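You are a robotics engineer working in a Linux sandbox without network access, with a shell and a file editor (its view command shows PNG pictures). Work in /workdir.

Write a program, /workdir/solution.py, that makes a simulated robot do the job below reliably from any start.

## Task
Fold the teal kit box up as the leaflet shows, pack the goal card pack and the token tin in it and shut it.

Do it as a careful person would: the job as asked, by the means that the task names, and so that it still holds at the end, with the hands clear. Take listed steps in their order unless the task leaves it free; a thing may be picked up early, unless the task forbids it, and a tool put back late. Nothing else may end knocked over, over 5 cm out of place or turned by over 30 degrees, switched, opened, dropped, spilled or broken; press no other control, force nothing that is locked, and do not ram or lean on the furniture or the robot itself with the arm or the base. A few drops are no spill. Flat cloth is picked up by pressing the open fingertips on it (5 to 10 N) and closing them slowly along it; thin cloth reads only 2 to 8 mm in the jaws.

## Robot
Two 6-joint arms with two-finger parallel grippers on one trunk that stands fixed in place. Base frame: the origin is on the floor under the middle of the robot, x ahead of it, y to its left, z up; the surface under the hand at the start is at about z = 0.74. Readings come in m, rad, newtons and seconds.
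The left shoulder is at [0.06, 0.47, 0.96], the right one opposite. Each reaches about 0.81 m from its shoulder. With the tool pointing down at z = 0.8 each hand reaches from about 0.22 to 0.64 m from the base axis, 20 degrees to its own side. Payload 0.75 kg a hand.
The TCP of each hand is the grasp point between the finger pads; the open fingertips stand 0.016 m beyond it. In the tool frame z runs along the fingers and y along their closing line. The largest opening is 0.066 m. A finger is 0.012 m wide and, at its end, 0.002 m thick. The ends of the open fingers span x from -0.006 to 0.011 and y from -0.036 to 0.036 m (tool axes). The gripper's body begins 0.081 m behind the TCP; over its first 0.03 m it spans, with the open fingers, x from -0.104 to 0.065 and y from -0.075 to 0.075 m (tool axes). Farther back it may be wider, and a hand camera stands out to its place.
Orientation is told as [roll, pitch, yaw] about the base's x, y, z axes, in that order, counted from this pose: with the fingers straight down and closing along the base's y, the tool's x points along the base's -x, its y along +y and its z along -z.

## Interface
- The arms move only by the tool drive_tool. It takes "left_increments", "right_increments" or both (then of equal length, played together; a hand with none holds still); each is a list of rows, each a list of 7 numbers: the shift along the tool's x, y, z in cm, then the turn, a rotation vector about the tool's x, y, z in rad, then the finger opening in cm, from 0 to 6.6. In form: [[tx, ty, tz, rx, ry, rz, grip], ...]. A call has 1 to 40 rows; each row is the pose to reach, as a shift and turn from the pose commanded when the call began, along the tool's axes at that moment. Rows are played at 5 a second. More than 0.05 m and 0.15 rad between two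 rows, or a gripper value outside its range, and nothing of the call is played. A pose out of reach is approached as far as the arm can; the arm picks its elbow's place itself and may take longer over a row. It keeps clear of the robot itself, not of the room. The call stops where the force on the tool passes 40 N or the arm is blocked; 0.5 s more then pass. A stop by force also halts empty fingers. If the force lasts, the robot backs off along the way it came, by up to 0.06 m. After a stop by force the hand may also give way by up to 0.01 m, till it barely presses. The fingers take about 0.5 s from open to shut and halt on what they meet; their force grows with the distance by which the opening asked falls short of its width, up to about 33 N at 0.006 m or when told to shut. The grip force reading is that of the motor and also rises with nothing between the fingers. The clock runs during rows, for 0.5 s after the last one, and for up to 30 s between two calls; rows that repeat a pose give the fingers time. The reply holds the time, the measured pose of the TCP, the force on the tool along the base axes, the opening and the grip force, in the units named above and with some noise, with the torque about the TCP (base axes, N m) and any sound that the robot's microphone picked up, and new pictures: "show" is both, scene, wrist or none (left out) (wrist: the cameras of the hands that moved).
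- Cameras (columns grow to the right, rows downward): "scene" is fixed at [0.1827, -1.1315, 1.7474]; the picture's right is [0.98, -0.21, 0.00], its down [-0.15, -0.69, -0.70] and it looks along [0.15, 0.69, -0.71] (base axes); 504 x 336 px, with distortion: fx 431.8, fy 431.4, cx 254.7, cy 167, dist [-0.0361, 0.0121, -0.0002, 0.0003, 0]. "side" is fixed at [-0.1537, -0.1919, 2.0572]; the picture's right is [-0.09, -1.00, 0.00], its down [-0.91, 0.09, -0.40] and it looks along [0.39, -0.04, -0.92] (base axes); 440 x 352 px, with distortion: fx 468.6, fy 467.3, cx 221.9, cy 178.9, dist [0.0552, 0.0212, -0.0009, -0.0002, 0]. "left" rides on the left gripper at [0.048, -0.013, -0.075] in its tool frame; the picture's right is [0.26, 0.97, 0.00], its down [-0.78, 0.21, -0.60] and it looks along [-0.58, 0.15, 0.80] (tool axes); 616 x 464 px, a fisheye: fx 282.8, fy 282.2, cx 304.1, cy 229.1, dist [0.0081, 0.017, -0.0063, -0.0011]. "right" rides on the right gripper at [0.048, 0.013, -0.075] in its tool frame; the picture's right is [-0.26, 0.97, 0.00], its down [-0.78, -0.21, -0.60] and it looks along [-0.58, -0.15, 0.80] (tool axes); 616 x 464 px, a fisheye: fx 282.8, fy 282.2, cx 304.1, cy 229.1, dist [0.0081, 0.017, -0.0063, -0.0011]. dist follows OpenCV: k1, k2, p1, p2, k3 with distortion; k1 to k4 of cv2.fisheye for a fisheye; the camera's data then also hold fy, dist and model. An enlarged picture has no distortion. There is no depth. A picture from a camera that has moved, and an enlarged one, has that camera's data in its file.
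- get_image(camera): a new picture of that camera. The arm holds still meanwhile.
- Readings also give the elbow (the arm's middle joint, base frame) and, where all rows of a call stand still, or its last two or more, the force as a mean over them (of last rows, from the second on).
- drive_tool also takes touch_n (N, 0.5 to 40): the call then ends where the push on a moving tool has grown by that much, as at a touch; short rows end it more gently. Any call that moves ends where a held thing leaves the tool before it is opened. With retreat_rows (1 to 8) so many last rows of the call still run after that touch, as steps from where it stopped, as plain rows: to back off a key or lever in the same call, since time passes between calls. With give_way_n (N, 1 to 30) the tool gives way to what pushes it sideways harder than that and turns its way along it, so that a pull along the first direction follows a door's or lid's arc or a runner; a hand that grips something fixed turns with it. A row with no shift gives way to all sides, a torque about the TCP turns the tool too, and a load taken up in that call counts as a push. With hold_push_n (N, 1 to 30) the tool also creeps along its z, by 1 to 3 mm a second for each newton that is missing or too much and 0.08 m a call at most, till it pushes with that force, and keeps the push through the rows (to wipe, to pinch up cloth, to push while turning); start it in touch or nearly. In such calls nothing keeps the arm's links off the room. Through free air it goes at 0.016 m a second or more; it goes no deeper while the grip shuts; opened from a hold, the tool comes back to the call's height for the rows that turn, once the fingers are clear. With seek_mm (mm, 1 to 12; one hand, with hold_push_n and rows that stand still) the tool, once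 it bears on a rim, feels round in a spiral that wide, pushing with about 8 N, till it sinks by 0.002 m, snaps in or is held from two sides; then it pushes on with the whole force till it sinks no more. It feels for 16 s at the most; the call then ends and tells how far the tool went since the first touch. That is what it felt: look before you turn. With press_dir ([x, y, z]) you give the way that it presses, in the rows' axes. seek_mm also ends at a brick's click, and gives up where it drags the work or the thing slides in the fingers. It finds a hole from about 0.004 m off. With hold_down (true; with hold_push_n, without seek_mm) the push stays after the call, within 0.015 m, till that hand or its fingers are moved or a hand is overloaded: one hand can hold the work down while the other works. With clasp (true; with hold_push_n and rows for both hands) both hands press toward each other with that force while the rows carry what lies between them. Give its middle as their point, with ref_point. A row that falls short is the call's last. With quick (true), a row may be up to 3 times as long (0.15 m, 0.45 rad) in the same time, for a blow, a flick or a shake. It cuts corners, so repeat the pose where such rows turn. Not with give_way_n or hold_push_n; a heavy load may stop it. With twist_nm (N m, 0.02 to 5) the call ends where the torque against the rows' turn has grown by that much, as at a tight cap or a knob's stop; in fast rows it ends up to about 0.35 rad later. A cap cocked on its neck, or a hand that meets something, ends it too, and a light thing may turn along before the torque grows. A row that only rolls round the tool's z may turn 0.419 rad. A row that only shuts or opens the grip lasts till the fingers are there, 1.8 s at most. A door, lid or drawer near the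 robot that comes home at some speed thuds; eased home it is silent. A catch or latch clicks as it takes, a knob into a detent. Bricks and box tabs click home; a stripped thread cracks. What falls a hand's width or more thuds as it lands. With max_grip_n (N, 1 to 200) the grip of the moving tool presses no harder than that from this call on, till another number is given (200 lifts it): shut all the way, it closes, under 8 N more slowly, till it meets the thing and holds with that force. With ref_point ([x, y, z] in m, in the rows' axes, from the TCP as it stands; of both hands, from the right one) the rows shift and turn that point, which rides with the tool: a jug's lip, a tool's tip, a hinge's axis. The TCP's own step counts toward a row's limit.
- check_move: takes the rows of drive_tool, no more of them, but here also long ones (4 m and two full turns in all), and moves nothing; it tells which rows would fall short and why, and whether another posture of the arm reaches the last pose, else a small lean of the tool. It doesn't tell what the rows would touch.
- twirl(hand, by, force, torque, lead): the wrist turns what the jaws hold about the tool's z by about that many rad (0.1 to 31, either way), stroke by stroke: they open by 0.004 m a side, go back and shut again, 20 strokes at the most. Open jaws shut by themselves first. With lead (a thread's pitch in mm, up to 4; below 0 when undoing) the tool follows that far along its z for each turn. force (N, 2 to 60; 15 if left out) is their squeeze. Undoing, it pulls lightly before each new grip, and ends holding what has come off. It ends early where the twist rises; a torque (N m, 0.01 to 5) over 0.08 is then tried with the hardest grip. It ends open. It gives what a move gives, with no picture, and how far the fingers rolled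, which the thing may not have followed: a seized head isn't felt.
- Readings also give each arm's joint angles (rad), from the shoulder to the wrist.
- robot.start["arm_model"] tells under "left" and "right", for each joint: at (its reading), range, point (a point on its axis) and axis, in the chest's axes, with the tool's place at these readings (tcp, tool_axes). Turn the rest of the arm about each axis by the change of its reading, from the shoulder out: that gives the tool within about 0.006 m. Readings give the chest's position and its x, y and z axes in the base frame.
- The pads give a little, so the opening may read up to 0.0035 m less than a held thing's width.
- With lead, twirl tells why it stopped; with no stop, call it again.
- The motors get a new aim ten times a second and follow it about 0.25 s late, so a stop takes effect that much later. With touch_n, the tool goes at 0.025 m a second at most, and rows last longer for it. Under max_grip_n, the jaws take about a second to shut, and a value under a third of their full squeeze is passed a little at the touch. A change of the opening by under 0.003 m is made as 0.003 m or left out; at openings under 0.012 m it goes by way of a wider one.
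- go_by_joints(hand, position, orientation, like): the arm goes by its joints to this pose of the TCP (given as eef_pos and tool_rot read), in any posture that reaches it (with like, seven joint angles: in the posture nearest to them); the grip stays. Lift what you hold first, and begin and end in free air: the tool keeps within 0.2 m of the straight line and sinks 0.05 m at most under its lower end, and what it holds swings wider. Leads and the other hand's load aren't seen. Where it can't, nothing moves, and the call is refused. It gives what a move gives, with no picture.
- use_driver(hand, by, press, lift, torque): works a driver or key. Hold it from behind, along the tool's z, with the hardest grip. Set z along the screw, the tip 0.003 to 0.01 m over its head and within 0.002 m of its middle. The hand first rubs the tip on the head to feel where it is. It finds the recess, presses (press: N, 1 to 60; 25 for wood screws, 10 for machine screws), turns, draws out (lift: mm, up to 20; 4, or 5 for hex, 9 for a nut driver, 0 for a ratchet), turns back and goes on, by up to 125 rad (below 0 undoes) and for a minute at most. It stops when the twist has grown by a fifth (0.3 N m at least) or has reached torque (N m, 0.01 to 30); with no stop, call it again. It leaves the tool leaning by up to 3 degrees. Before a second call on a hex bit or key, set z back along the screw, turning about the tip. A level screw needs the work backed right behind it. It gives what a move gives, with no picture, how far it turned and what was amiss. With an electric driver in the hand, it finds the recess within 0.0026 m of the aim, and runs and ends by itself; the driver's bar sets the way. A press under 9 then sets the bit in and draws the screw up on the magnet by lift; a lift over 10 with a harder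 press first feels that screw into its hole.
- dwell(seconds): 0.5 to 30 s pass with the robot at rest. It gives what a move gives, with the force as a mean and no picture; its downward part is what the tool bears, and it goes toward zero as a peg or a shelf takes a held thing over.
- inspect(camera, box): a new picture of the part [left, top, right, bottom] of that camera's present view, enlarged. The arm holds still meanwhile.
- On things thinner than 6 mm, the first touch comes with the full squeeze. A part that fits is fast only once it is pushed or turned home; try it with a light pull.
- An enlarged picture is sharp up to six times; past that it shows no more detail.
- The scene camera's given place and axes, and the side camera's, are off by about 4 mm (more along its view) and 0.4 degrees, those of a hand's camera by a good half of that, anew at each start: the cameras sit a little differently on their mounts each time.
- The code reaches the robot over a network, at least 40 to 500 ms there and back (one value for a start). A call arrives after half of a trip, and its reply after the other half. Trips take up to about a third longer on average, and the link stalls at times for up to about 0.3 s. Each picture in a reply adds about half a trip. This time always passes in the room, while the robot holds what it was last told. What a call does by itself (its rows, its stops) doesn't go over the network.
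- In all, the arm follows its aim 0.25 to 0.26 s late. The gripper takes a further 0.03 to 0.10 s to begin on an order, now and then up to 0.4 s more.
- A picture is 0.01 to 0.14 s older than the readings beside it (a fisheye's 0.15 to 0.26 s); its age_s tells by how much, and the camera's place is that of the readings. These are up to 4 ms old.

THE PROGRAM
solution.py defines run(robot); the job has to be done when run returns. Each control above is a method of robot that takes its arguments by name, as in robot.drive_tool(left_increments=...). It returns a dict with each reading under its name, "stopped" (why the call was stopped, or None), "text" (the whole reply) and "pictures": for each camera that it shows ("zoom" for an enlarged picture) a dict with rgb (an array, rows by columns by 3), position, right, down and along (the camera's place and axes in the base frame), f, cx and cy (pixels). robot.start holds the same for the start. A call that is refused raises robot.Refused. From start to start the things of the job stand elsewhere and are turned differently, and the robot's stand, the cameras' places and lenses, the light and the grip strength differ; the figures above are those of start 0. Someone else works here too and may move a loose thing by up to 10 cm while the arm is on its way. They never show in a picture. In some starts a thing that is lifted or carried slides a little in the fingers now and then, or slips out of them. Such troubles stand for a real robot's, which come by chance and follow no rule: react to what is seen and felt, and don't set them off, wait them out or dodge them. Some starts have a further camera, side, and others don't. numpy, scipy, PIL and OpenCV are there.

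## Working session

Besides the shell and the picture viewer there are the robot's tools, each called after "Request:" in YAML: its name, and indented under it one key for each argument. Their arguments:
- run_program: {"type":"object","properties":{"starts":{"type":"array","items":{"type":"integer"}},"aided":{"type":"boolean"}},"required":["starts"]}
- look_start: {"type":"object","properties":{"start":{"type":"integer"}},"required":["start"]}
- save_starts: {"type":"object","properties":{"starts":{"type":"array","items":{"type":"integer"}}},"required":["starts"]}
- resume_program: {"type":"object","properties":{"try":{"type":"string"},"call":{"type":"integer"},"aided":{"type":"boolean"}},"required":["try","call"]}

Start 0 reads:
t: 0.0
left_eef_pos: [0.349, 0.047, 1.0223]
left_tool_rot: [0.014, 0.009, -0.005]
left_force: [1.6, -0.8, -1.2]
left_ft_torque: [0.02, 0.02, -0.01]
left_width: 0.066
left_finger_force: 0.0
left_joint angles: [0.97, 0.606, 0.0, 0.801, 0.0, 1.752, 0.965]
left_elbow: [0.184, 0.289, 1.173]
right_eef_pos: [0.3537, -0.2815, 0.9831]
right_tool_rot: [-0.007, 0.01, 0.004]
right_force: [0.9, -0.1, -0.4]
right_ft_torque: [-0.01, 0.0, -0.02]
right_width: 0.066
right_finger_force: 0.1
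right_joint angles: [0.571, 0.007, 0.0, 1.824, 0.0, 1.325, 0.567]
right_elbow: [0.112, -0.4369, 1.26]
chest position: [-0.0, 0.0001, 0.96]
chest axes: [[1.0, 0.0, 0.0], [0.0, 1.0, 0.0], [0.0, 0.0, 1.0]]
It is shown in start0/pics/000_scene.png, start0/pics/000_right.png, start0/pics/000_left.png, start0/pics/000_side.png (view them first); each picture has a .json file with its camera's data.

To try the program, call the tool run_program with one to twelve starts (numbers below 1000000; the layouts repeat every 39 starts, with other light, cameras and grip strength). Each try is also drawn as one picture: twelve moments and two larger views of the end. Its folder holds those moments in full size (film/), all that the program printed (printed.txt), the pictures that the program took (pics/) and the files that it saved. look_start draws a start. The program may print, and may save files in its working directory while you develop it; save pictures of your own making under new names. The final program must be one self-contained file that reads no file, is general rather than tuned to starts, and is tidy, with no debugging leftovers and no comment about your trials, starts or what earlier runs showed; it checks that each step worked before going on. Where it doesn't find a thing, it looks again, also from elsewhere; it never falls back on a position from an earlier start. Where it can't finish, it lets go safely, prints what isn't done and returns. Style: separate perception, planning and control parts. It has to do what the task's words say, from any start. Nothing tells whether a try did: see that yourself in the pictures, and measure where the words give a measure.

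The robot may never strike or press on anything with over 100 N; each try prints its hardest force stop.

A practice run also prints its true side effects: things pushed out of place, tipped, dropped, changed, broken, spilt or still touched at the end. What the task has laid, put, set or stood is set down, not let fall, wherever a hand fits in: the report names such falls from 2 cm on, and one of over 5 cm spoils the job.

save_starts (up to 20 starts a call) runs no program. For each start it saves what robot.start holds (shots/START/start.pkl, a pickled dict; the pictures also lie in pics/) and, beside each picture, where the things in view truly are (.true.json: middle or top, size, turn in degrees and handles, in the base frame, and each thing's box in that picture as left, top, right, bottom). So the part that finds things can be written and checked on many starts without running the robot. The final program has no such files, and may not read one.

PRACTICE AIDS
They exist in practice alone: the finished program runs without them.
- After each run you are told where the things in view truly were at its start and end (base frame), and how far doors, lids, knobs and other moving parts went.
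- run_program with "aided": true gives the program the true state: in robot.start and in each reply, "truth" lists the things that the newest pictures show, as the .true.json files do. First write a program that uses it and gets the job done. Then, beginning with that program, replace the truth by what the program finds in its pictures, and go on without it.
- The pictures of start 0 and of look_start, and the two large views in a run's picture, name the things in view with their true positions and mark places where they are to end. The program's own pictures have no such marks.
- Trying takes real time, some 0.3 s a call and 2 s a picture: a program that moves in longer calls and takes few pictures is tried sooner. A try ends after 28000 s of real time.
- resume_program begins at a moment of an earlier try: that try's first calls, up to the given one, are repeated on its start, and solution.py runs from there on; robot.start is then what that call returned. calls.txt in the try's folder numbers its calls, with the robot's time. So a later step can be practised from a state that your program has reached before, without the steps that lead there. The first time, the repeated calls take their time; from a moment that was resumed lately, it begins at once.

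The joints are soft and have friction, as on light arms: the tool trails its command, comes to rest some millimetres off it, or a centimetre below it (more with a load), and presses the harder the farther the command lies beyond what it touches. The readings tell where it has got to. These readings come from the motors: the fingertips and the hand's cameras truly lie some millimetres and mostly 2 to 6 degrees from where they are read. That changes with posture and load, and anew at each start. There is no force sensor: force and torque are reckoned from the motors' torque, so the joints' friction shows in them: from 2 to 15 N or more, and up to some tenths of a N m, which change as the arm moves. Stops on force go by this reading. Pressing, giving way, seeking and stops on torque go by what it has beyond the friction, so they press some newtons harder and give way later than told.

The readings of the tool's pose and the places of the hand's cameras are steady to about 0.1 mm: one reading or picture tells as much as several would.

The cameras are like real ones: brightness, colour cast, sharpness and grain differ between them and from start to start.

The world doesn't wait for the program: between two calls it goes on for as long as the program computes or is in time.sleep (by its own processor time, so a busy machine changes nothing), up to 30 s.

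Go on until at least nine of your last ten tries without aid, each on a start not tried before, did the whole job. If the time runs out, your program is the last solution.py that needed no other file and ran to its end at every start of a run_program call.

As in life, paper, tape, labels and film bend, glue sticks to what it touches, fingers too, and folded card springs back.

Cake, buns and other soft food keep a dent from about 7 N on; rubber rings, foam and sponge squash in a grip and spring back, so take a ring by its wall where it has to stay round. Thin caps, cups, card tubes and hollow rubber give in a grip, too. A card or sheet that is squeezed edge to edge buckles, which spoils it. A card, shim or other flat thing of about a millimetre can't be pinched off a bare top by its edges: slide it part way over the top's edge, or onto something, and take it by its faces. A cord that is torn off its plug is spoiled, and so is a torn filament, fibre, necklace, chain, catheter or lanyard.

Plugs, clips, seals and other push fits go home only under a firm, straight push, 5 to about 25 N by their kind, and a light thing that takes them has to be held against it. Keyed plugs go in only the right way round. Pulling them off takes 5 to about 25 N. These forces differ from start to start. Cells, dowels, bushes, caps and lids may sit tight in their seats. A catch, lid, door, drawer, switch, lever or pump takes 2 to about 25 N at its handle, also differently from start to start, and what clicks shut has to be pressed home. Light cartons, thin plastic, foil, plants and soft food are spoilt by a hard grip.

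```bash
cd /workdir; ls -laR . | head -60; nproc; free -g; python3 -c "import cv2, scipy, numpy; print(cv2.__version__, scipy.__version__, numpy.__version__)"
```

```text
.:
total 16
drwxr-xr-x  4 agent agent 4096 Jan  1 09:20 .
drwxr-xr-x 22 root  root  4096 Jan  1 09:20 ..
drwxr-xr-x  2 agent agent 4096 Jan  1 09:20 pics
drwxr-xr-x  3 agent agent 4096 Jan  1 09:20 start0

./pics:
total 8
drwxr-xr-x 2 agent agent 4096 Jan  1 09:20 .
drwxr-xr-x 4 agent agent 4096 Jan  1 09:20 ..

./start0:
total 12
drwxr-xr-x 3 agent agent 4096 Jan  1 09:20 .
drwxr-xr-x 4 agent agent 4096 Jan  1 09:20 ..
drwxr-xr-x 2 agent agent 4096 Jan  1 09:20 pics

./start0/pics:
total 1312
drwxr-xr-x 2 agent agent   4096 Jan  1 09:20 .
drwxr-xr-x 3 agent agent   4096 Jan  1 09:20 ..
-rw-r--r-- 1 agent agent    273 Jan  1  1970 000_left.json
-rw-r--r-- 1 agent agent 364850 Jan  1  1970 000_left.png
-rw-r--r-- 1 agent agent    277 Jan  1  1970 000_right.json
-rw-r--r-- 1 agent agent 427830 Jan  1  1970 000_right.png
-rw-r--r-- 1 agent agent    276 Jan  1  1970 000_scene.json
-rw-r--r-- 1 agent agent 279336 Jan  1  1970 000_scene.png
-rw-r--r-- 1 agent agent    280 Jan  1  1970 000_side.json
-rw-r--r-- 1 agent agent 237188 Jan  1  1970 000_side.png
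2
               total        used        free      shared  buff/cache   available
Mem:               3           0           3           0           0           3
Swap:              0           0           0
4.12.0 1.16.1 2.3.5
```

View /workdir/start0/pics/000_scene.png

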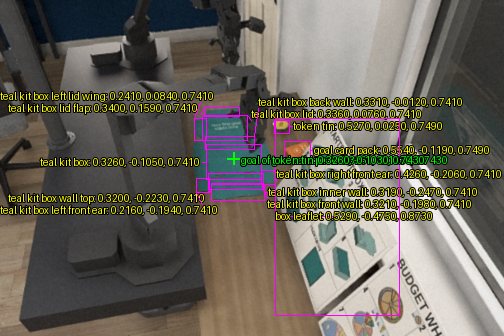

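View /workdir/start0/pics/000_right.png

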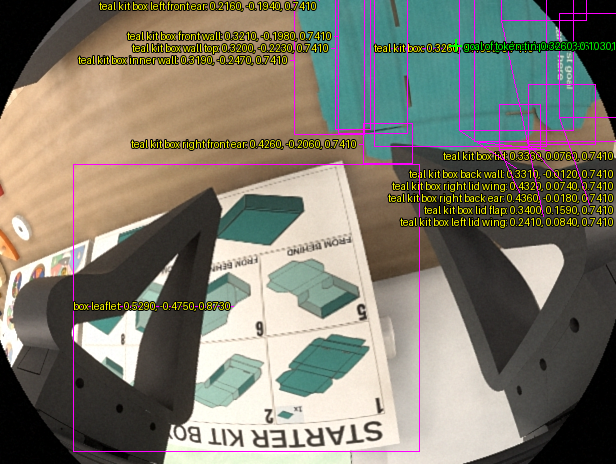

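View /workdir/start0/pics/000_left.png

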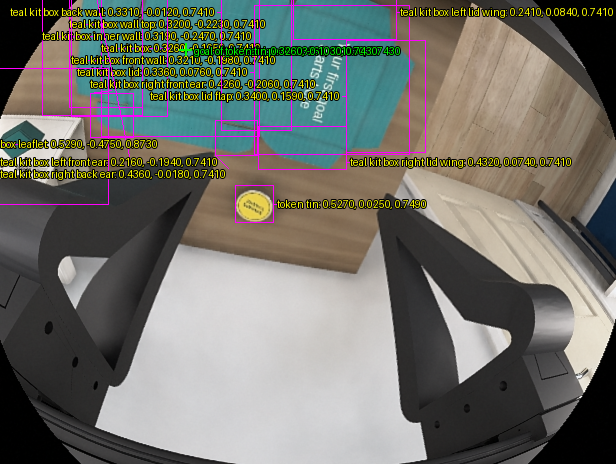

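View /workdir/start0/pics/000_side.png

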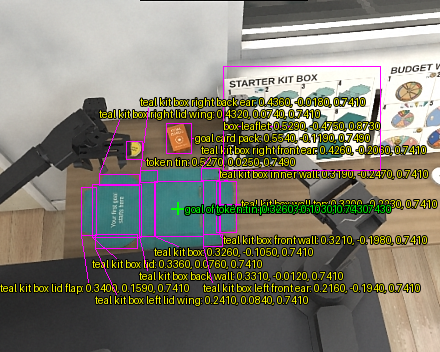

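Request:
save_starts:
  starts: [0,1,2,3,4,5,6,7,8,9,10,11,12,13,14,15,16,17,18,19]

```text
shots/0: start.pkl, pics/000_scene.true.json, pics/000_right.true.json, pics/000_left.true.json, pics/000_side.true.json
shots/1: start.pkl, pics/000_scene.true.json, pics/000_right.true.json, pics/000_left.true.json, pics/000_side.true.json
shots/2: start.pkl, pics/000_scene.true.json, pics/000_right.true.json, pics/000_left.true.json, pics/000_side.true.json
shots/3: start.pkl, pics/000_scene.true.json, pics/000_right.true.json, pics/000_left.true.json, pics/000_side.true.json
shots/4: start.pkl, pics/000_scene.true.json, pics/000_right.true.json, pics/000_left.true.json, pics/000_side.true.json
shots/5: start.pkl, pics/000_scene.true.json, pics/000_right.true.json, pics/000_left.true.json, pics/000_side.true.json
shots/6: start.pkl, pics/000_scene.true.json, pics/000_right.true.json, pics/000_left.true.json, pics/000_side.true.json
shots/7: start.pkl, pics/000_scene.true.json, pics/000_right.true.json, pics/000_left.true.json, pics/000_side.true.json
shots/8: start.pkl, pics/000_scene.true.json, pics/000_right.true.json, pics/000_left.true.json, pics/000_side.true.json
shots/9: start.pkl, pics/000_scene.true.json, pics/000_right.true.json, pics/000_left.true.json, pics/000_side.true.json
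shots/10: start.pkl, pics/000_scene.true.json, pics/000_right.true.json, pics/000_left.true.json, pics/000_side.true.json
shots/11: start.pkl, pics/000_scene.true.json, pics/000_right.true.json, pics/000_left.true.json, pics/000_side.true.json
shots/12: start.pkl, pics/000_scene.true.json, pics/000_right.true.json, pics/000_left.true.json, pics/000_side.true.json
shots/13: start.pkl, pics/000_scene.true.json, pics/000_right.true.json, pics/000_left.true.json, pics/000_side.true.json
shots/14: start.pkl, pics/000_scene.true.json, pics/000_right.true.json, pics/000_left.true.json, pics/000_side.true.json
shots/15: start.pkl, pics/000_scene.true.json, pics/000_right.true.json, pics/000_left.true.json, pics/000_side.true.json
shots/16: start.pkl, pics/000_scene.true.json, pics/000_right.true.json, pics/000_left.true.json, pics/000_side.true.json
shots/17: start.pkl, pics/000_scene.true.json, pics/000_right.true.json, pics/000_left.true.json, pics/000_side.true.json
shots/18: start.pkl, pics/000_scene.true.json, pics/000_right.true.json, pics/000_left.true.json, pics/000_side.true.json
shots/19: start.pkl, pics/000_scene.true.json, pics/000_right.true.json, pics/000_left.true.json, pics/000_side.true.json
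```

```bash
cd /workdir; cat start0/pics/*.json
```

```text
{"position": [0.3025, 0.033, 1.0988], "right": [-0.2514, 0.9677, 0.0158], "down": [0.7825, 0.1937, 0.5918], "along": [0.5697, 0.1612, -0.8059], "f": 282.8, "cx": 304.1, "cy": 229.1, "fy": 282.2, "dist": [0.0081, 0.017, -0.0063, -0.0011], "model": "fisheye", "age_s": 0.172}{"position": [0.3054, -0.2691, 1.0592], "right": [0.2528, 0.9675, -0.0097], "down": [0.7829, -0.1987, 0.5896], "along": [0.5685, -0.1567, -0.8077], "f": 282.8, "cx": 304.1, "cy": 229.1, "fy": 282.2, "dist": [0.0081, 0.017, -0.0063, -0.0011], "model": "fisheye", "age_s": 0.192}{"position": [0.1827, -1.1315, 1.7474], "right": [0.9786, -0.2059, 0.0], "down": [-0.1461, -0.694, -0.705], "along": [0.1452, 0.6899, -0.7092], "f": 431.8, "cx": 254.7, "cy": 167.0, "fy": 431.4, "dist": [-0.0361, 0.0121, -0.0002, 0.0003, 0], "model": "radial", "age_s": 0.066}{"position": [-0.1537, -0.1919, 2.0572], "right": [-0.0938, -0.9956, 0.0], "down": [-0.9145, 0.0861, -0.3952], "along": [0.3935, -0.0371, -0.9186], "f": 468.6, "cx": 221.9, "cy": 178.9, "fy": 467.3, "dist": [0.0552, 0.0212, -0.0009, -0.0002, 0], "model": "radial", "age_s": 0.078}
```

```bash
cd /workdir; ls shots/0 shots/0/pics; python3 -c "
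import pickle,json
s=pickle.load(open('shots/0/start.pkl','rb'))
for k,v in s.items():
    if k=='pictures':
        for c,p in v.items(): print(c,{a:(b.shape if hasattr(b,'shape') and a=='rgb' else b) for a,b in p.items()})
    else: print(k,v)
print()
for t in json.load(open('shots/0/pics/000_side.true.json')): print(t)
"; cat shots/0/pics/000_side.true.json | head -c 6000
```

```text
shots/0:
pics
start.pkl

shots/0/pics:
000_left.json
000_left.png
000_left.true.json
000_right.json
000_right.png
000_right.true.json
000_scene.json
000_scene.png
000_scene.true.json
000_side.json
000_side.png
000_side.true.json
stopped None
text t: 0.0
left_eef_pos: [0.349, 0.047, 1.0223]
left_tool_rot: [0.014, 0.009, -0.005]
left_force: [1.6, -0.8, -1.2]
left_ft_torque: [0.02, 0.02, -0.01]
left_width: 0.066
left_finger_force: 0.0
left_joint angles: [0.97, 0.606, 0.0, 0.801, 0.0, 1.752, 0.965]
left_elbow: [0.184, 0.289, 1.173]
right_eef_pos: [0.3537, -0.2815, 0.9831]
right_tool_rot: [-0.007, 0.01, 0.004]
right_force: [0.9, -0.1, -0.4]
right_ft_torque: [-0.01, 0.0, -0.02]
right_width: 0.066
right_finger_force: 0.1
right_joint angles: [0.571, 0.007, 0.0, 1.824, 0.0, 1.325, 0.567]
right_elbow: [0.112, -0.4369, 1.26]
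chest position: [-0.0, 0.0001, 0.96]
chest axes: [[1.0, 0.0, 0.0], [0.0, 1.0, 0.0], [0.0, 0.0, 1.0]]
t 0.0
left_eef_pos [0.349, 0.047, 1.0223]
left_tool_rot [0.014, 0.009, -0.005]
left_force [1.6, -0.8, -1.2]
left_ft_torque [0.02, 0.02, -0.01]
left_width 0.066
left_finger_force 0.0
left_joint angles [0.97, 0.606, 0.0, 0.801, 0.0, 1.752, 0.965]
left_elbow [0.184, 0.289, 1.173]
right_eef_pos [0.3537, -0.2815, 0.9831]
right_tool_rot [-0.007, 0.01, 0.004]
right_force [0.9, -0.1, -0.4]
right_ft_torque [-0.01, 0.0, -0.02]
right_width 0.066
right_finger_force 0.1
right_joint angles [0.571, 0.007, 0.0, 1.824, 0.0, 1.325, 0.567]
right_elbow [0.112, -0.4369, 1.26]
chest position [-0.0, 0.0001, 0.96]
chest axes [[1.0, 0.0, 0.0], [0.0, 1.0, 0.0], [0.0, 0.0, 1.0]]
scene {'position': array([ 0.1827, -1.1315,  1.7474]), 'right': array([ 0.9786, -0.2059,  0.    ]), 'down': array([-0.1461, -0.694 , -0.705 ]), 'along': array([ 0.1452,  0.6899, -0.7092]), 'f': 431.8, 'cx': 254.7, 'cy': 167.0, 'fy': 431.4, 'dist': array([-0.0361,  0.0121, -0.0002,  0.0003,  0.    ]), 'model': 'radial', 'age_s': 0.066, 'rgb': (336, 504, 3)}
right {'position': array([ 0.3054, -0.2691,  1.0592]), 'right': array([ 0.2528,  0.9675, -0.0097]), 'down': array([ 0.7829, -0.1987,  0.5896]), 'along': array([ 0.5685, -0.1567, -0.8077]), 'f': 282.8, 'cx': 304.1, 'cy': 229.1, 'fy': 282.2, 'dist': array([ 0.0081,  0.017 , -0.0063, -0.0011]), 'model': 'fisheye', 'age_s': 0.192, 'rgb': (464, 616, 3)}
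left {'position': array([0.3025, 0.033 , 1.0988]), 'right': array([-0.2514,  0.9677,  0.0158]), 'down': array([0.7825, 0.1937, 0.5918]), 'along': array([ 0.5697,  0.1612, -0.8059]), 'f': 282.8, 'cx': 304.1, 'cy': 229.1, 'fy': 282.2, 'dist': array([ 0.0081,  0.017 , -0.0063, -0.0011]), 'model': 'fisheye', 'age_s': 0.172, 'rgb': (464, 616, 3)}
side {'position': array([-0.1537, -0.1919,  2.0572]), 'right': array([-0.0938, -0.9956,  0.    ]), 'down': array([-0.9145,  0.0861, -0.3952]), 'along': array([ 0.3935, -0.0371, -0.9186]), 'f': 468.6, 'cx': 221.9, 'cy': 178.9, 'fy': 467.3, 'dist': array([ 0.0552,  0.0212, -0.0009, -0.0002,  0.    ]), 'model': 'radial', 'age_s': 0.078, 'rgb': (352, 440, 3)}
arm_model {'left': {'at': [0.9711, 0.60528, 0.0, 0.80076, 0.00052, 1.75214, 0.96587], 'range': [[-3.05433, 3.05433], [-1.81514, 1.22173], [0.0, 0.0], [0.03491, 3.10669], [-3.05433, 3.05433], [-1.8326, 2.19911], [-3.05433, 3.05433]], 'point': [[0.06, 0.47, -0.048], [0.06, 0.47, 0.0], [0.06, 0.47, 0.0], [0.184, 0.2887, 0.2128], [0.2953, 0.1258, 0.2456], [0.351, 0.0444, 0.262], [0.35, 0.0458, 0.1573]], 'axis': [[0.0, 0.0, -1.0], [0.8255, 0.5644, 0.0], [0.0, 0.0, 0.0], [0.8255, 0.5644, 0.0], [-0.5568, 0.8143, -0.164], [0.8255, 0.5643, -0.0004], [0.0098, -0.0135, 0.9999]], 'slides': [False, False, False, False, False, False, False], 'tcp': [0.3491, 0.0471, 0.0623], 'tool_axes': [[-1.0, 0.0044, 0.009], [0.0045, 0.9999, 0.0134], [-0.009, 0.0135, -0.9999]]}, 'right': {'at': [0.5709, 0.00628, 0.0, 1.82317, -0.00035, 1.32558, 0.56653], 'range': [[-3.05433, 3.05433], [-1.81514, 1.22173], [0.0, 0.0], [0.03491, 3.10669], [-3.05433, 3.05433], [-1.8326, 2.19911], [-3.05433, 3.05433]], 'point': [[0.06, -0.47, -0.0481], [0.06, -0.47, 0.0], [0.06, -0.47, 0.0], [0.1117, -0.4368, 0.2996], [0.2744, -0.3323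, 0.2485], [0.3557, -0.2801, 0.2229], [0.3546, -0.2808, 0.1182]], 'axis': [[0.0, 0.0, 1.0], [-0.5404, 0.8414, 0.0], [0.0, 0.0, 0.0], [-0.5404, 0.8414, 0.0], [0.8134, 0.5224, -0.2558], [-0.5405, 0.8414, -0.0003], [-0.0111, -0.0075, -0.9999]], 'slides': [False, False, False, False, False, False, False], 'tcp': [0.3536, -0.2816, 0.0232], 'tool_axes': [[-0.9999, -0.0036, 0.0103], [-0.0037, 1.0, -0.0074], [-0.0103, -0.0075, -0.9999]]}}

time_s
things
{"time_s": 0.0, "things": [{"name": "teal kit box", "centre": [0.326, -0.105, 0.741], "size": [0.168, 0.143, 0.003], "yaw": -3.0, "tilt": 0, "foot_top_z": [0.74, 0.743], "box": [154, 181, 203, 236]}, {"name": "goal card pack", "centre": [0.554, -0.119, 0.749], "size": [0.056, 0.086, 0.019], "yaw": -78.0, "tilt": 0, "foot_top_z": [0.74, 0.759], "box": [166, 123, 191, 153]}, {"name": "teal kit box inside", "top": [0.326, -0.103, 0.743], "size": [0.141, 0.106], "yaw": -3.0}, {"name": "token tin", "centre": [0.527, 0.025, 0.749], "size": [0.054, 0.054, 0.019], "yaw": -111.0, "tilt": 0, "foot_top_z": [0.74, 0.759], "box": [126, 141, 142, 159]}, {"name": "teal kit box inner wall", "centre": [0.319, -0.247, 0.741], "handles": [[0.318, -0.26, 0.741]], "moves": "turns", "axis": [-1.0, 0.05, 0.0], "pivot": [0.32, -0.226, 0.741], "now": 0.0, "shut_open": [90.0, 0.0], "box": [219, 181, 236, 232]}, {"name": "teal kit box wall top", "centre": [0.32, -0.223, 0.741], "moves": "turns", "axis": [-1.0, 0.05, 0.0], "pivot": [0.32, -0.219, 0.741], "now": -0.0, "shut_open": [90.0, 0.0], "box": [216, 181, 220, 232]}, {"name": "teal kit box front wall", "centre": [0.321, -0.198, 0.741], "moves": "turns", "axis": [-1.0, 0.05, 0.0], "pivot": [0.322, -0.176, 0.741], "now": -0.0, "shut_open": [90.0, 0.0], "box": [203, 180, 219, 234]}, {"name": "teal kit box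 right front ear", "centre": [0.426, -0.206, 0.741], "handles": [[0.421, -0.226, 0.741]], "moves": "turns", "axis": [-1.0, 0.05, 0.0], "pivot": [0.429, -0.179, 0.741], "now": -0.0, "shut_open": [90.0, 0.0], "box": [201, 168, 219, 180]}, {"name": "teal kit box lid", "centre": [0.336, 0.076, 0.741], "moves": "turns", "axis": [1.0, -0.05, 0.0], "pivot": [0.332, 0.009, 0.741], "now": 0.0, "shut_open": [90.0, 0.0], "box": [92, 184, 141, 237]}, {"name": "teal kit box back wall", "centre": [0.331, -0.012, 0.741], "moves": "turns", "axis": [1.0, -0.05, 0.0], "pivot": [0.33, -0.033, 0.741], "now": -0.0, "shut_open": [90.0, 0.0], "box": [139, 182, 155, 236]}, {"name": "teal kit box left front ear", "centre": [0.216, -0.194, 0.741], "handles": [[0.224, -0.216, 0.741]], "moves": "turns", "axis": [-1.0, 0.05, 0.0], "pivot": [0.216, -0.167, 0.741], "now": -0.0, "shut_open": [90.0, 0.0], "box": [203, 234, 222, 246]}, {"name": "teal kit box right lid wing", "centre": [0.432, 0.074, 0.741], "handles": [[0.443, 0.083, 0.741]], "moves": "turns", "axis": [-0.05, -1.0, 0.0], "pivot": [0.415, 0.072, 0.741], "now": 0.0, "shut_open": [90.0, 0.0], "box": [99, 174, 139, 185]}, {"name": "box leaflet", "centre": [0.529, -0.475, 0.873], "size": [0.42, 0.193, 0.265], "yaw": -90.0, "tilt": 0, "foot_top_z": [0.74, 1.005], "box": [223, 66, 380, 170]}, {"name": "teal kit box right back ear", "centre": [0.436, -0.018, 0.741], "handles": [[0.433, 0.0, 0.741]], "moves": "turns", "axis": [1.0, -0.05, 0.0], "pivot": [0.436, -0.043, 0.741], "now": 0.0, "shut_open": [90.0, 0.0], "box": [140, 170, 157, 182]}, {"name": "teal kit box lid flap", "centre": [0.34, 0.159, 0.741], "handles": [[0.341, 0.169, 0.741]], "moves": "turns", "axis": [1.0, -0.05, 0.0], "pivot": [0.339, 0.142, 0.741], "now": 0.0, "shut_open": [90.0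, 0.0], "box": [81, 187, 96, 235]}, {"name": "teal kit box left lid wing", "centre": [0.241, 0.084, 0.741], "handles": [[0.23, 0.094, 0.741]], "moves": "turns", "axis": [0.05, 1.0, 0.0], "pivot": [0.257, 0.08, 0.741], "now": 0.0, "shut_open": [90.0, 0.0], "box": [95, 234, 137, 248]}]}
```

```bash
cd /workdir; mkdir -p tools view; cat > tools/mont.py <<'E'
import sys,cv2,numpy as np
def mont(files,cols,scale=1.0,out='view/m.png',labels=None):
    ims=[cv2.imread(f) if isinstance(f,str) else f for f in files]
    ims=[cv2.resize(i,None,fx=scale,fy=scale,interpolation=cv2.INTER_AREA if scale<1 else cv2.INTER_CUBIC) for i in ims]
    h=max(i.shape[0] for i in ims); w=max(i.shape[1] for i in ims)
    rows=(len(ims)+cols-1)//cols
    M=np.zeros((rows*h,cols*w,3),np.uint8)
    for k,i in enumerate(ims):
        r,c=divmod(k,cols); M[r*h:r*h+i.shape[0],c*w:c*w+i.shape[1]]=i
        lab=labels[k] if labels else (files[k].split('/')[-1][:-4] if isinstance(files[k],str) else str(k))
        cv2.putText(M,lab,(c*w+3,r*h+14),0,0.45,(0,0,0),3);cv2.putText(M,lab,(c*w+3,r*h+14),0,0.45,(0,255,255),1)
    cv2.imwrite(out,M)
if __name__=='__main__':
    mont(sys.argv[4:],int(sys.argv[2]),float(sys.argv[3]),sys.argv[1])
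E
python3 - <<'E'
import sys; sys.path.insert(0,'tools')
from mont import mont
mont([f'shots/{i}/pics/000_scene.png' for i in range(20)],4,0.9,'view/m.png',[str(i) for i in range(20)])
import json,glob
for i in range(20):
    T={}
    for f in glob.glob(f'shots/{i}/pics/*.true.json'):
        for t in json.load(open(f))['things']: T[t['name']]=t
    g=lambda n,k: T.get(n,{}).get(k)
    print(i,len(glob.glob(f'shots/{i}/pics/*.png')),'box',g('teal kit box','centre'),g('teal kit box','size'),g('teal kit box','yaw'),g('teal kit box inside','size'),'| pack',g('goal card pack','centre'),g('goal card pack','size'),g('goal card pack','yaw'),'| tin',g('token tin','centre'),g('token tin','size'),'|',g('box leaflet','centre'),g('box leaflet','yaw'), [n for n in T if not n.startswith('teal') and n not in('goal card pack','token tin','box leaflet')])
E
```

```text
0 4 box [0.326, -0.105, 0.741] [0.168, 0.143, 0.003] -3.0 [0.141, 0.106] | pack [0.554, -0.119, 0.749] [0.056, 0.086, 0.019] -78.0 | tin [0.527, 0.025, 0.749] [0.054, 0.054, 0.019] | [0.529, -0.475, 0.873] -90.0 []
1 4 box [0.288, -0.027, 0.741] [0.168, 0.143, 0.003] -25.0 [0.141, 0.106] | pack [0.555, -0.123, 0.749] [0.056, 0.086, 0.019] -167.0 | tin [0.516, 0.104, 0.749] [0.054, 0.054, 0.019] | None None []
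2 4 box [0.32, 0.034, 0.741] [0.168, 0.143, 0.003] -37.0 [0.141, 0.106] | pack [0.571, -0.126, 0.749] [0.056, 0.086, 0.019] -87.0 | tin [0.547, -0.004, 0.749] [0.054, 0.054, 0.019] | None None []
3 4 box [0.329, 0.003, 0.741] [0.168, 0.143, 0.003] -13.0 [0.141, 0.106] | pack [0.513, -0.021, 0.749] [0.056, 0.086, 0.019] -144.0 | tin [0.527, 0.134, 0.749] [0.054, 0.054, 0.019] | None None []
4 4 box [0.291, 0.011, 0.741] [0.168, 0.143, 0.003] 30.0 [0.141, 0.106] | pack [0.482, -0.078, 0.749] [0.056, 0.086, 0.019] 2.0 | tin [0.456, 0.125, 0.749] [0.054, 0.054, 0.019] | None None []
5 4 box [0.251, 0.018, 0.741] [0.168, 0.143, 0.003] -11.0 [0.141, 0.106] | pack [0.485, -0.062, 0.749] [0.056, 0.086, 0.019] -56.0 | tin [0.443, 0.092, 0.749] [0.054, 0.054, 0.019] | None None []
6 4 box [0.328, -0.173, 0.741] [0.168, 0.143, 0.003] 25.0 [0.141, 0.106] | pack [0.624, -0.11, 0.749] [0.056, 0.086, 0.019] -146.0 | tin [0.584, 0.071, 0.749] [0.054, 0.054, 0.019] | None None []
7 4 box [0.387, -0.099, 0.741] [0.168, 0.143, 0.003] 33.0 [0.141, 0.106] | pack [0.629, -0.067, 0.749] [0.056, 0.086, 0.019] -169.0 | tin [0.546, 0.045, 0.749] [0.054, 0.054, 0.019] | [0.582, -0.512, 0.873] -89.0 []
8 4 box [0.263, -0.008, 0.741] [0.168, 0.143, 0.003] 6.0 [0.141, 0.106] | pack [0.476, -0.055, 0.749] [0.056, 0.086, 0.019] 15.0 | tin [0.463, 0.113, 0.749] [0.054, 0.054, 0.019] | None None []
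9 4 box [0.279, 0.116, 0.741] [0.168, 0.143, 0.003] 17.0 [0.141, 0.106] | pack [0.518, 0.02, 0.749] [0.056, 0.086, 0.019] -123.0 | tin [0.437, 0.2, 0.749] [0.054, 0.054, 0.019] | None None []
10 4 box [0.309, 0.082, 0.741] [0.168, 0.143, 0.003] 16.0 [0.141, 0.106] | pack [0.504, -0.024, 0.749] [0.056, 0.086, 0.019] -100.0 | tin [0.524, 0.087, 0.749] [0.054, 0.054, 0.019] | None None []
11 4 box [0.345, -0.057, 0.741] [0.168, 0.143, 0.003] 25.0 [0.141, 0.106] | pack [0.598, -0.099, 0.749] [0.056, 0.086, 0.019] -1.0 | tin [0.567, 0.051, 0.749] [0.054, 0.054, 0.019] | None None []
12 4 box [0.435, 0.003, 0.741] [0.168, 0.143, 0.003] 23.0 [0.141, 0.106] | pack [0.624, 0.149, 0.749] [0.056, 0.086, 0.019] -155.0 | tin [0.62, -0.099, 0.749] [0.054, 0.054, 0.019] | None None ['red wedge', 'hub disc', 'wheel leaflet']
13 4 box [0.318, -0.037, 0.741] [0.168, 0.143, 0.003] -9.0 [0.141, 0.106] | pack [0.572, 0.099, 0.749] [0.056, 0.086, 0.019] 31.0 | tin [0.529, -0.065, 0.749] [0.054, 0.054, 0.019] | [0.525, -0.456, 0.873] -90.0 []
14 4 box [0.29, -0.021, 0.741] [0.168, 0.143, 0.003] -39.0 [0.141, 0.106] | pack [0.545, 0.061, 0.749] [0.056, 0.086, 0.019] -17.0 | tin [0.529, 0.213, 0.749] [0.054, 0.054, 0.019] | None None []
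15 4 box [0.303, -0.032, 0.741] [0.168, 0.143, 0.003] 12.0 [0.141, 0.106] | pack [0.526, -0.07, 0.749] [0.056, 0.086, 0.019] 84.0 | tin [0.477, 0.193, 0.749] [0.054, 0.054, 0.019] | None None []
16 4 box [0.263, -0.002, 0.741] [0.168, 0.143, 0.003] 32.0 [0.141, 0.106] | pack [0.485, 0.02, 0.749] [0.056, 0.086, 0.019] -40.0 | tin [0.48, 0.189, 0.749] [0.054, 0.054, 0.019] | [0.477, -0.369, 0.873] -92.0 []
17 4 box [0.353, -0.072, 0.741] [0.168, 0.143, 0.003] -14.0 [0.141, 0.106] | pack [0.563, -0.149, 0.749] [0.056, 0.086, 0.019] -30.0 | tin [0.609, -0.046, 0.749] [0.054, 0.054, 0.019] | None None []
18 4 box [0.33, -0.159, 0.741] [0.168, 0.143, 0.003] 16.0 [0.141, 0.106] | pack [0.601, -0.222, 0.749] [0.056, 0.086, 0.019] -164.0 | tin [0.567, -0.105, 0.749] [0.054, 0.054, 0.019] | None None []
19 4 box [0.282, 0.093, 0.741] [0.168, 0.143, 0.003] 2.0 [0.141, 0.106] | pack [0.522, 0.083, 0.749] [0.056, 0.086, 0.019] 146.0 | tin [0.578, 0.197, 0.749] [0.054, 0.054, 0.019] | None None []
```

View /workdir/view/m.png

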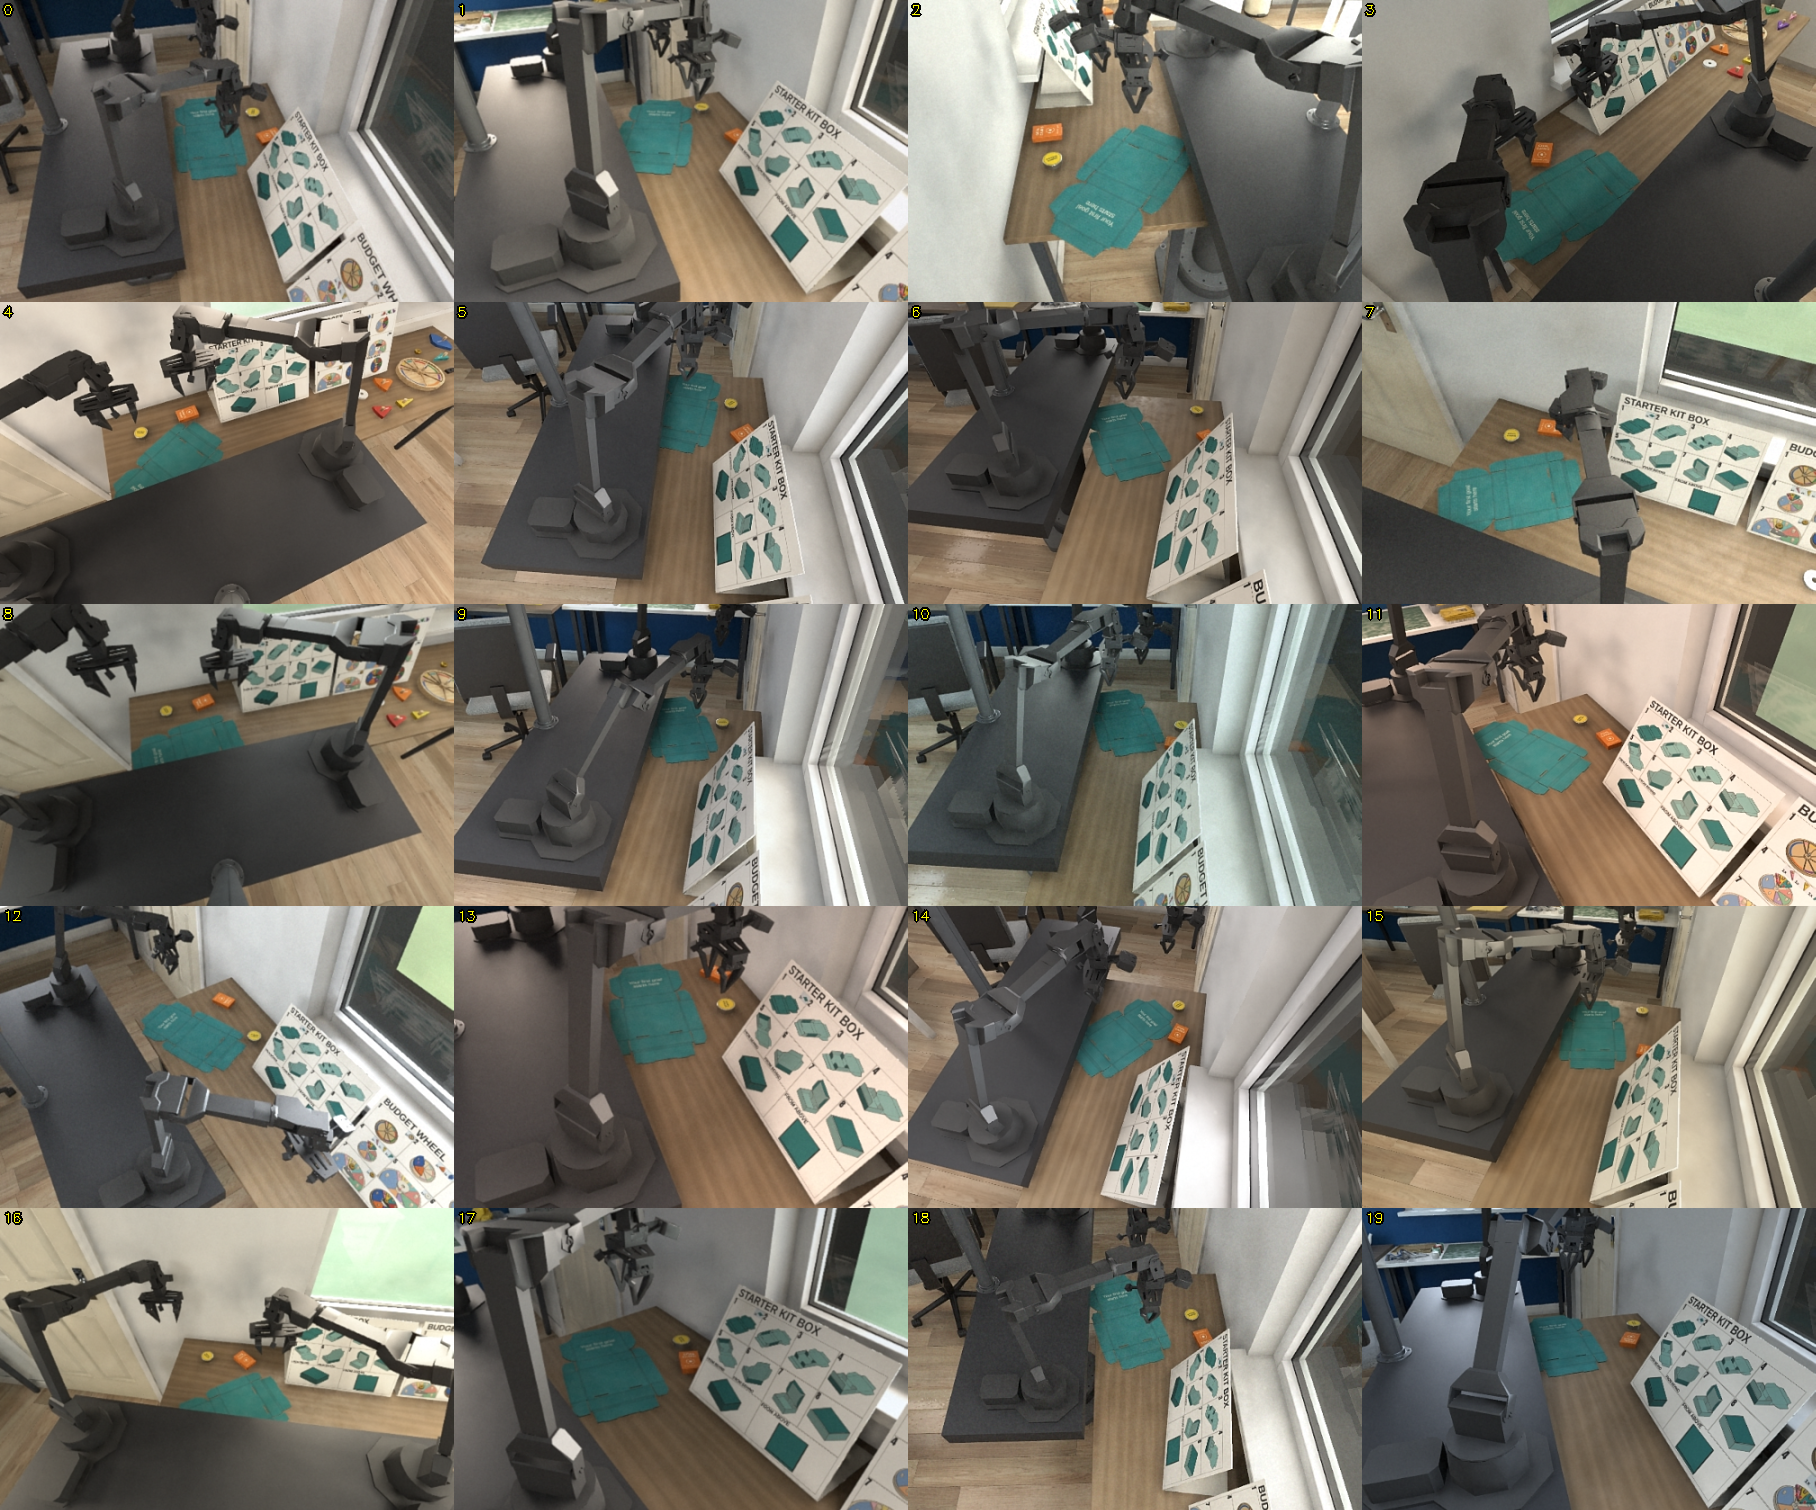

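```bash
cd /workdir; cat > solution.py <<'E'
import numpy as np, cv2
def run(robot):
    r=robot.inspect(camera='side',box=[220,60,390,180])
    r=robot.inspect(camera='side',box=[222,80,302,140])
    r=robot.inspect(camera='side',box=[290,75,385,140])
    r=robot.inspect(camera='side',box=[222,115,312,175])
    r=robot.inspect(camera='side',box=[70,150,250,270])
    r=robot.inspect(camera='right',box=[180,150,420,440])
    r=robot.inspect(camera='right',box=[280,0,616,200])
    r=robot.inspect(camera='left',box=[40,0,440,240])
    print(r['text']); print({k:(v.shape if k=='rgb' else v) for k,v in r['pictures']['zoom'].items()})
    r=robot.inspect(camera='scene',box=[270,120,410,320])
E
```

```text
(no output)
```

Request:
run_program:
  starts: [0]
  aided: true

```text
start 0: the program ran to its end; ended at 1 s after 9 calls; force stops 0; side effects: none; picture: runs/002_start0/film.png
truly, at the start (base frame, m): teal kit box middle [0.326, -0.105, 0.741], turned -3.0 degrees; goal card pack middle [0.554, -0.119, 0.749], turned -78.0 degrees; teal kit box inside top [0.326, -0.103, 0.743], turned -3.0 degrees; token tin middle [0.527, 0.025, 0.749], turned -111.0 degrees; teal kit box inner wall middle [0.319, -0.247, 0.741], turned to 0.0 degrees (shut 90.0, open 0.0); teal kit box wall top middle [0.32, -0.223, 0.741], turned to -0.0 degrees (shut 90.0, open 0.0); teal kit box front wall middle [0.321, -0.198, 0.741], turned to -0.0 degrees (shut 90.0, open 0.0); teal kit box right front ear middle [0.426, -0.206, 0.741], turned to -0.0 degrees (shut 90.0, open 0.0); teal kit box lid middle [0.336, 0.076, 0.741], turned to 0.0 degrees (shut 90.0, open 0.0); teal kit box back wall middle [0.331, -0.012, 0.741], turned to -0.0 degrees (shut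 90.0, open 0.0); teal kit box left front ear middle [0.216, -0.194, 0.741], turned to -0.0 degrees (shut 90.0, open 0.0); teal kit box right lid wing middle [0.432, 0.074, 0.741], turned to 0.0 degrees (shut 90.0, open 0.0); box leaflet middle [0.529, -0.475, 0.873], turned -90.0 degrees; teal kit box right back ear middle [0.436, -0.018, 0.741], turned to 0.0 degrees (shut 90.0, open 0.0); teal kit box lid flap middle [0.34, 0.159, 0.741], turned to 0.0 degrees (shut 90.0, open 0.0); teal kit box left lid wing middle [0.241, 0.084, 0.741], turned to 0.0 degrees (shut 90.0, open 0.0)
truly, at the end (base frame, m): teal kit box middle [0.326, -0.105, 0.741], turned -3.0 degrees; goal card pack middle [0.554, -0.119, 0.749], turned -78.0 degrees; teal kit box inside top [0.326, -0.103, 0.743], turned -3.0 degrees; token tin middle [0.527, 0.025, 0.749], turned -111.0 degrees; teal kit box inner wall middle [0.319, -0.247, 0.741], turned to 0.0 degrees (shut 90.0, open 0.0); teal kit box wall top middle [0.32, -0.223, 0.741], turned to -0.0 degrees (shut 90.0, open 0.0); teal kit box front wall middle [0.321, -0.198, 0.741], turned to -0.0 degrees (shut 90.0, open 0.0); teal kit box right front ear middle [0.426, -0.206, 0.741], turned to -0.0 degrees (shut 90.0, open 0.0); teal kit box lid middle [0.336, 0.076, 0.741], turned to 0.0 degrees (shut 90.0, open 0.0); teal kit box back wall middle [0.331, -0.012, 0.741], turned to -0.0 degrees (shut 90.0, open 0.0); teal kit box left front ear middle [0.216, -0.194, 0.741], turned to -0.0 degrees (shut 90.0, open 0.0); teal kit box right lid wing middle [0.432, 0.074, 0.741], turned to 0.0 degrees (shut 90.0, open 0.0); box leaflet middle [0.529, -0.475, 0.873], turned -90.0 degrees; teal kit box right back ear middle [0.436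, -0.018, 0.741], turned to 0.0 degrees (shut 90.0, open 0.0); teal kit box lid flap middle [0.34, 0.159, 0.741], turned to 0.0 degrees (shut 90.0, open 0.0); teal kit box left lid wing middle [0.241, 0.084, 0.741], turned to 0.0 degrees (shut 90.0, open 0.0)
truly, parts that move: teal kit box inner wall turns from 90 (shut) to 0 (open) degrees: 0 at the start, 0 to 0 on the way, 0 at the end; teal kit box wall top turns from 90 (shut) to 0 (open) degrees: -0 at the start, -0 to -0 on the way, -0 at the end; teal kit box front wall turns from 90 (shut) to 0 (open) degrees: -0 at the start, -0 to -0 on the way, -0 at the end; teal kit box right front ear turns from 90 (shut) to 0 (open) degrees: -0 at the start, -0 to -0 on the way, -0 at the end; teal kit box lid turns from 90 (shut) to 0 (open) degrees: 0 at the start, 0 to 0 on the way, 0 at the end; teal kit box back wall turns from 90 (shut) to 0 (open) degrees: -0 at the start, -0 to -0 on the way, -0 at the end; teal kit box left front ear turns from 90 (shut) to 0 (open) degrees: -0 at the start, -0 to -0 on the way, -0 at the end; teal kit box right lid wing turns from 90 (shut) to 0 (open) degrees: 0 at the start, 0 to 0 on the way, 0 at the end
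0.77 times; it has an f, cx and cy of its own
{'position': array([0.3026, 0.0329, 1.0983]), 'right': array([-0.2515,  0.9677,  0.0154]), 'down': array([0.7823, 0.1939, 0.5919]), 'along': array([ 0.5699,  0.1609, -0.8058]), 'f': 217.9, 'cx': 467.1, 'cy': 467.1, 'age_s': 0.179, 'rgb': (616, 616, 3)}
```

```bash
cd /workdir; ls -R runs/002_start0 | head -70; cat runs/002_start0/calls.txt; cat runs/002_start0/printed.txt; python3 tools/mont.py view/m.png 3 1.0 runs/002_start0/pics/*zoom*.png
```

```text
runs/002_start0:
calls.txt
film
film.png
pics
printed.txt
solution.py

runs/002_start0/film:
00_0s.png
01_0s.png
02_0s.png
03_0s.png
04_0s.png
05_0s.png
06_1s.png
07_1s.png
08_1s.png
09_1s.png
10_1s.png
11_1s.png

runs/002_start0/pics:
000_left.json
000_left.png
000_right.json
000_right.png
000_scene.json
000_scene.png
000_side.json
000_side.png
001_zoom.json
001_zoom.png
002_zoom.json
002_zoom.png
003_zoom.json
003_zoom.png
004_zoom.json
004_zoom.png
005_zoom.json
005_zoom.png
006_zoom.json
006_zoom.png
007_zoom.json
007_zoom.png
008_zoom.json
008_zoom.png
009_zoom.json
009_zoom.png
1 0.1 s inspect
2 0.1 s inspect
3 0.2 s inspect
4 0.3 s inspect
5 0.4 s inspect
6 0.5 s inspect
7 0.6 s inspect
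8 0.6 s inspect
9 0.7 s inspect
0.77 times; it has an f, cx and cy of its own
{'position': array([0.3026, 0.0329, 1.0983]), 'right': array([-0.2515,  0.9677,  0.0154]), 'down': array([0.7823, 0.1939, 0.5919]), 'along': array([ 0.5699,  0.1609, -0.8058]), 'f': 217.9, 'cx': 467.1, 'cy': 467.1, 'age_s': 0.179, 'rgb': (616, 616, 3)}
```

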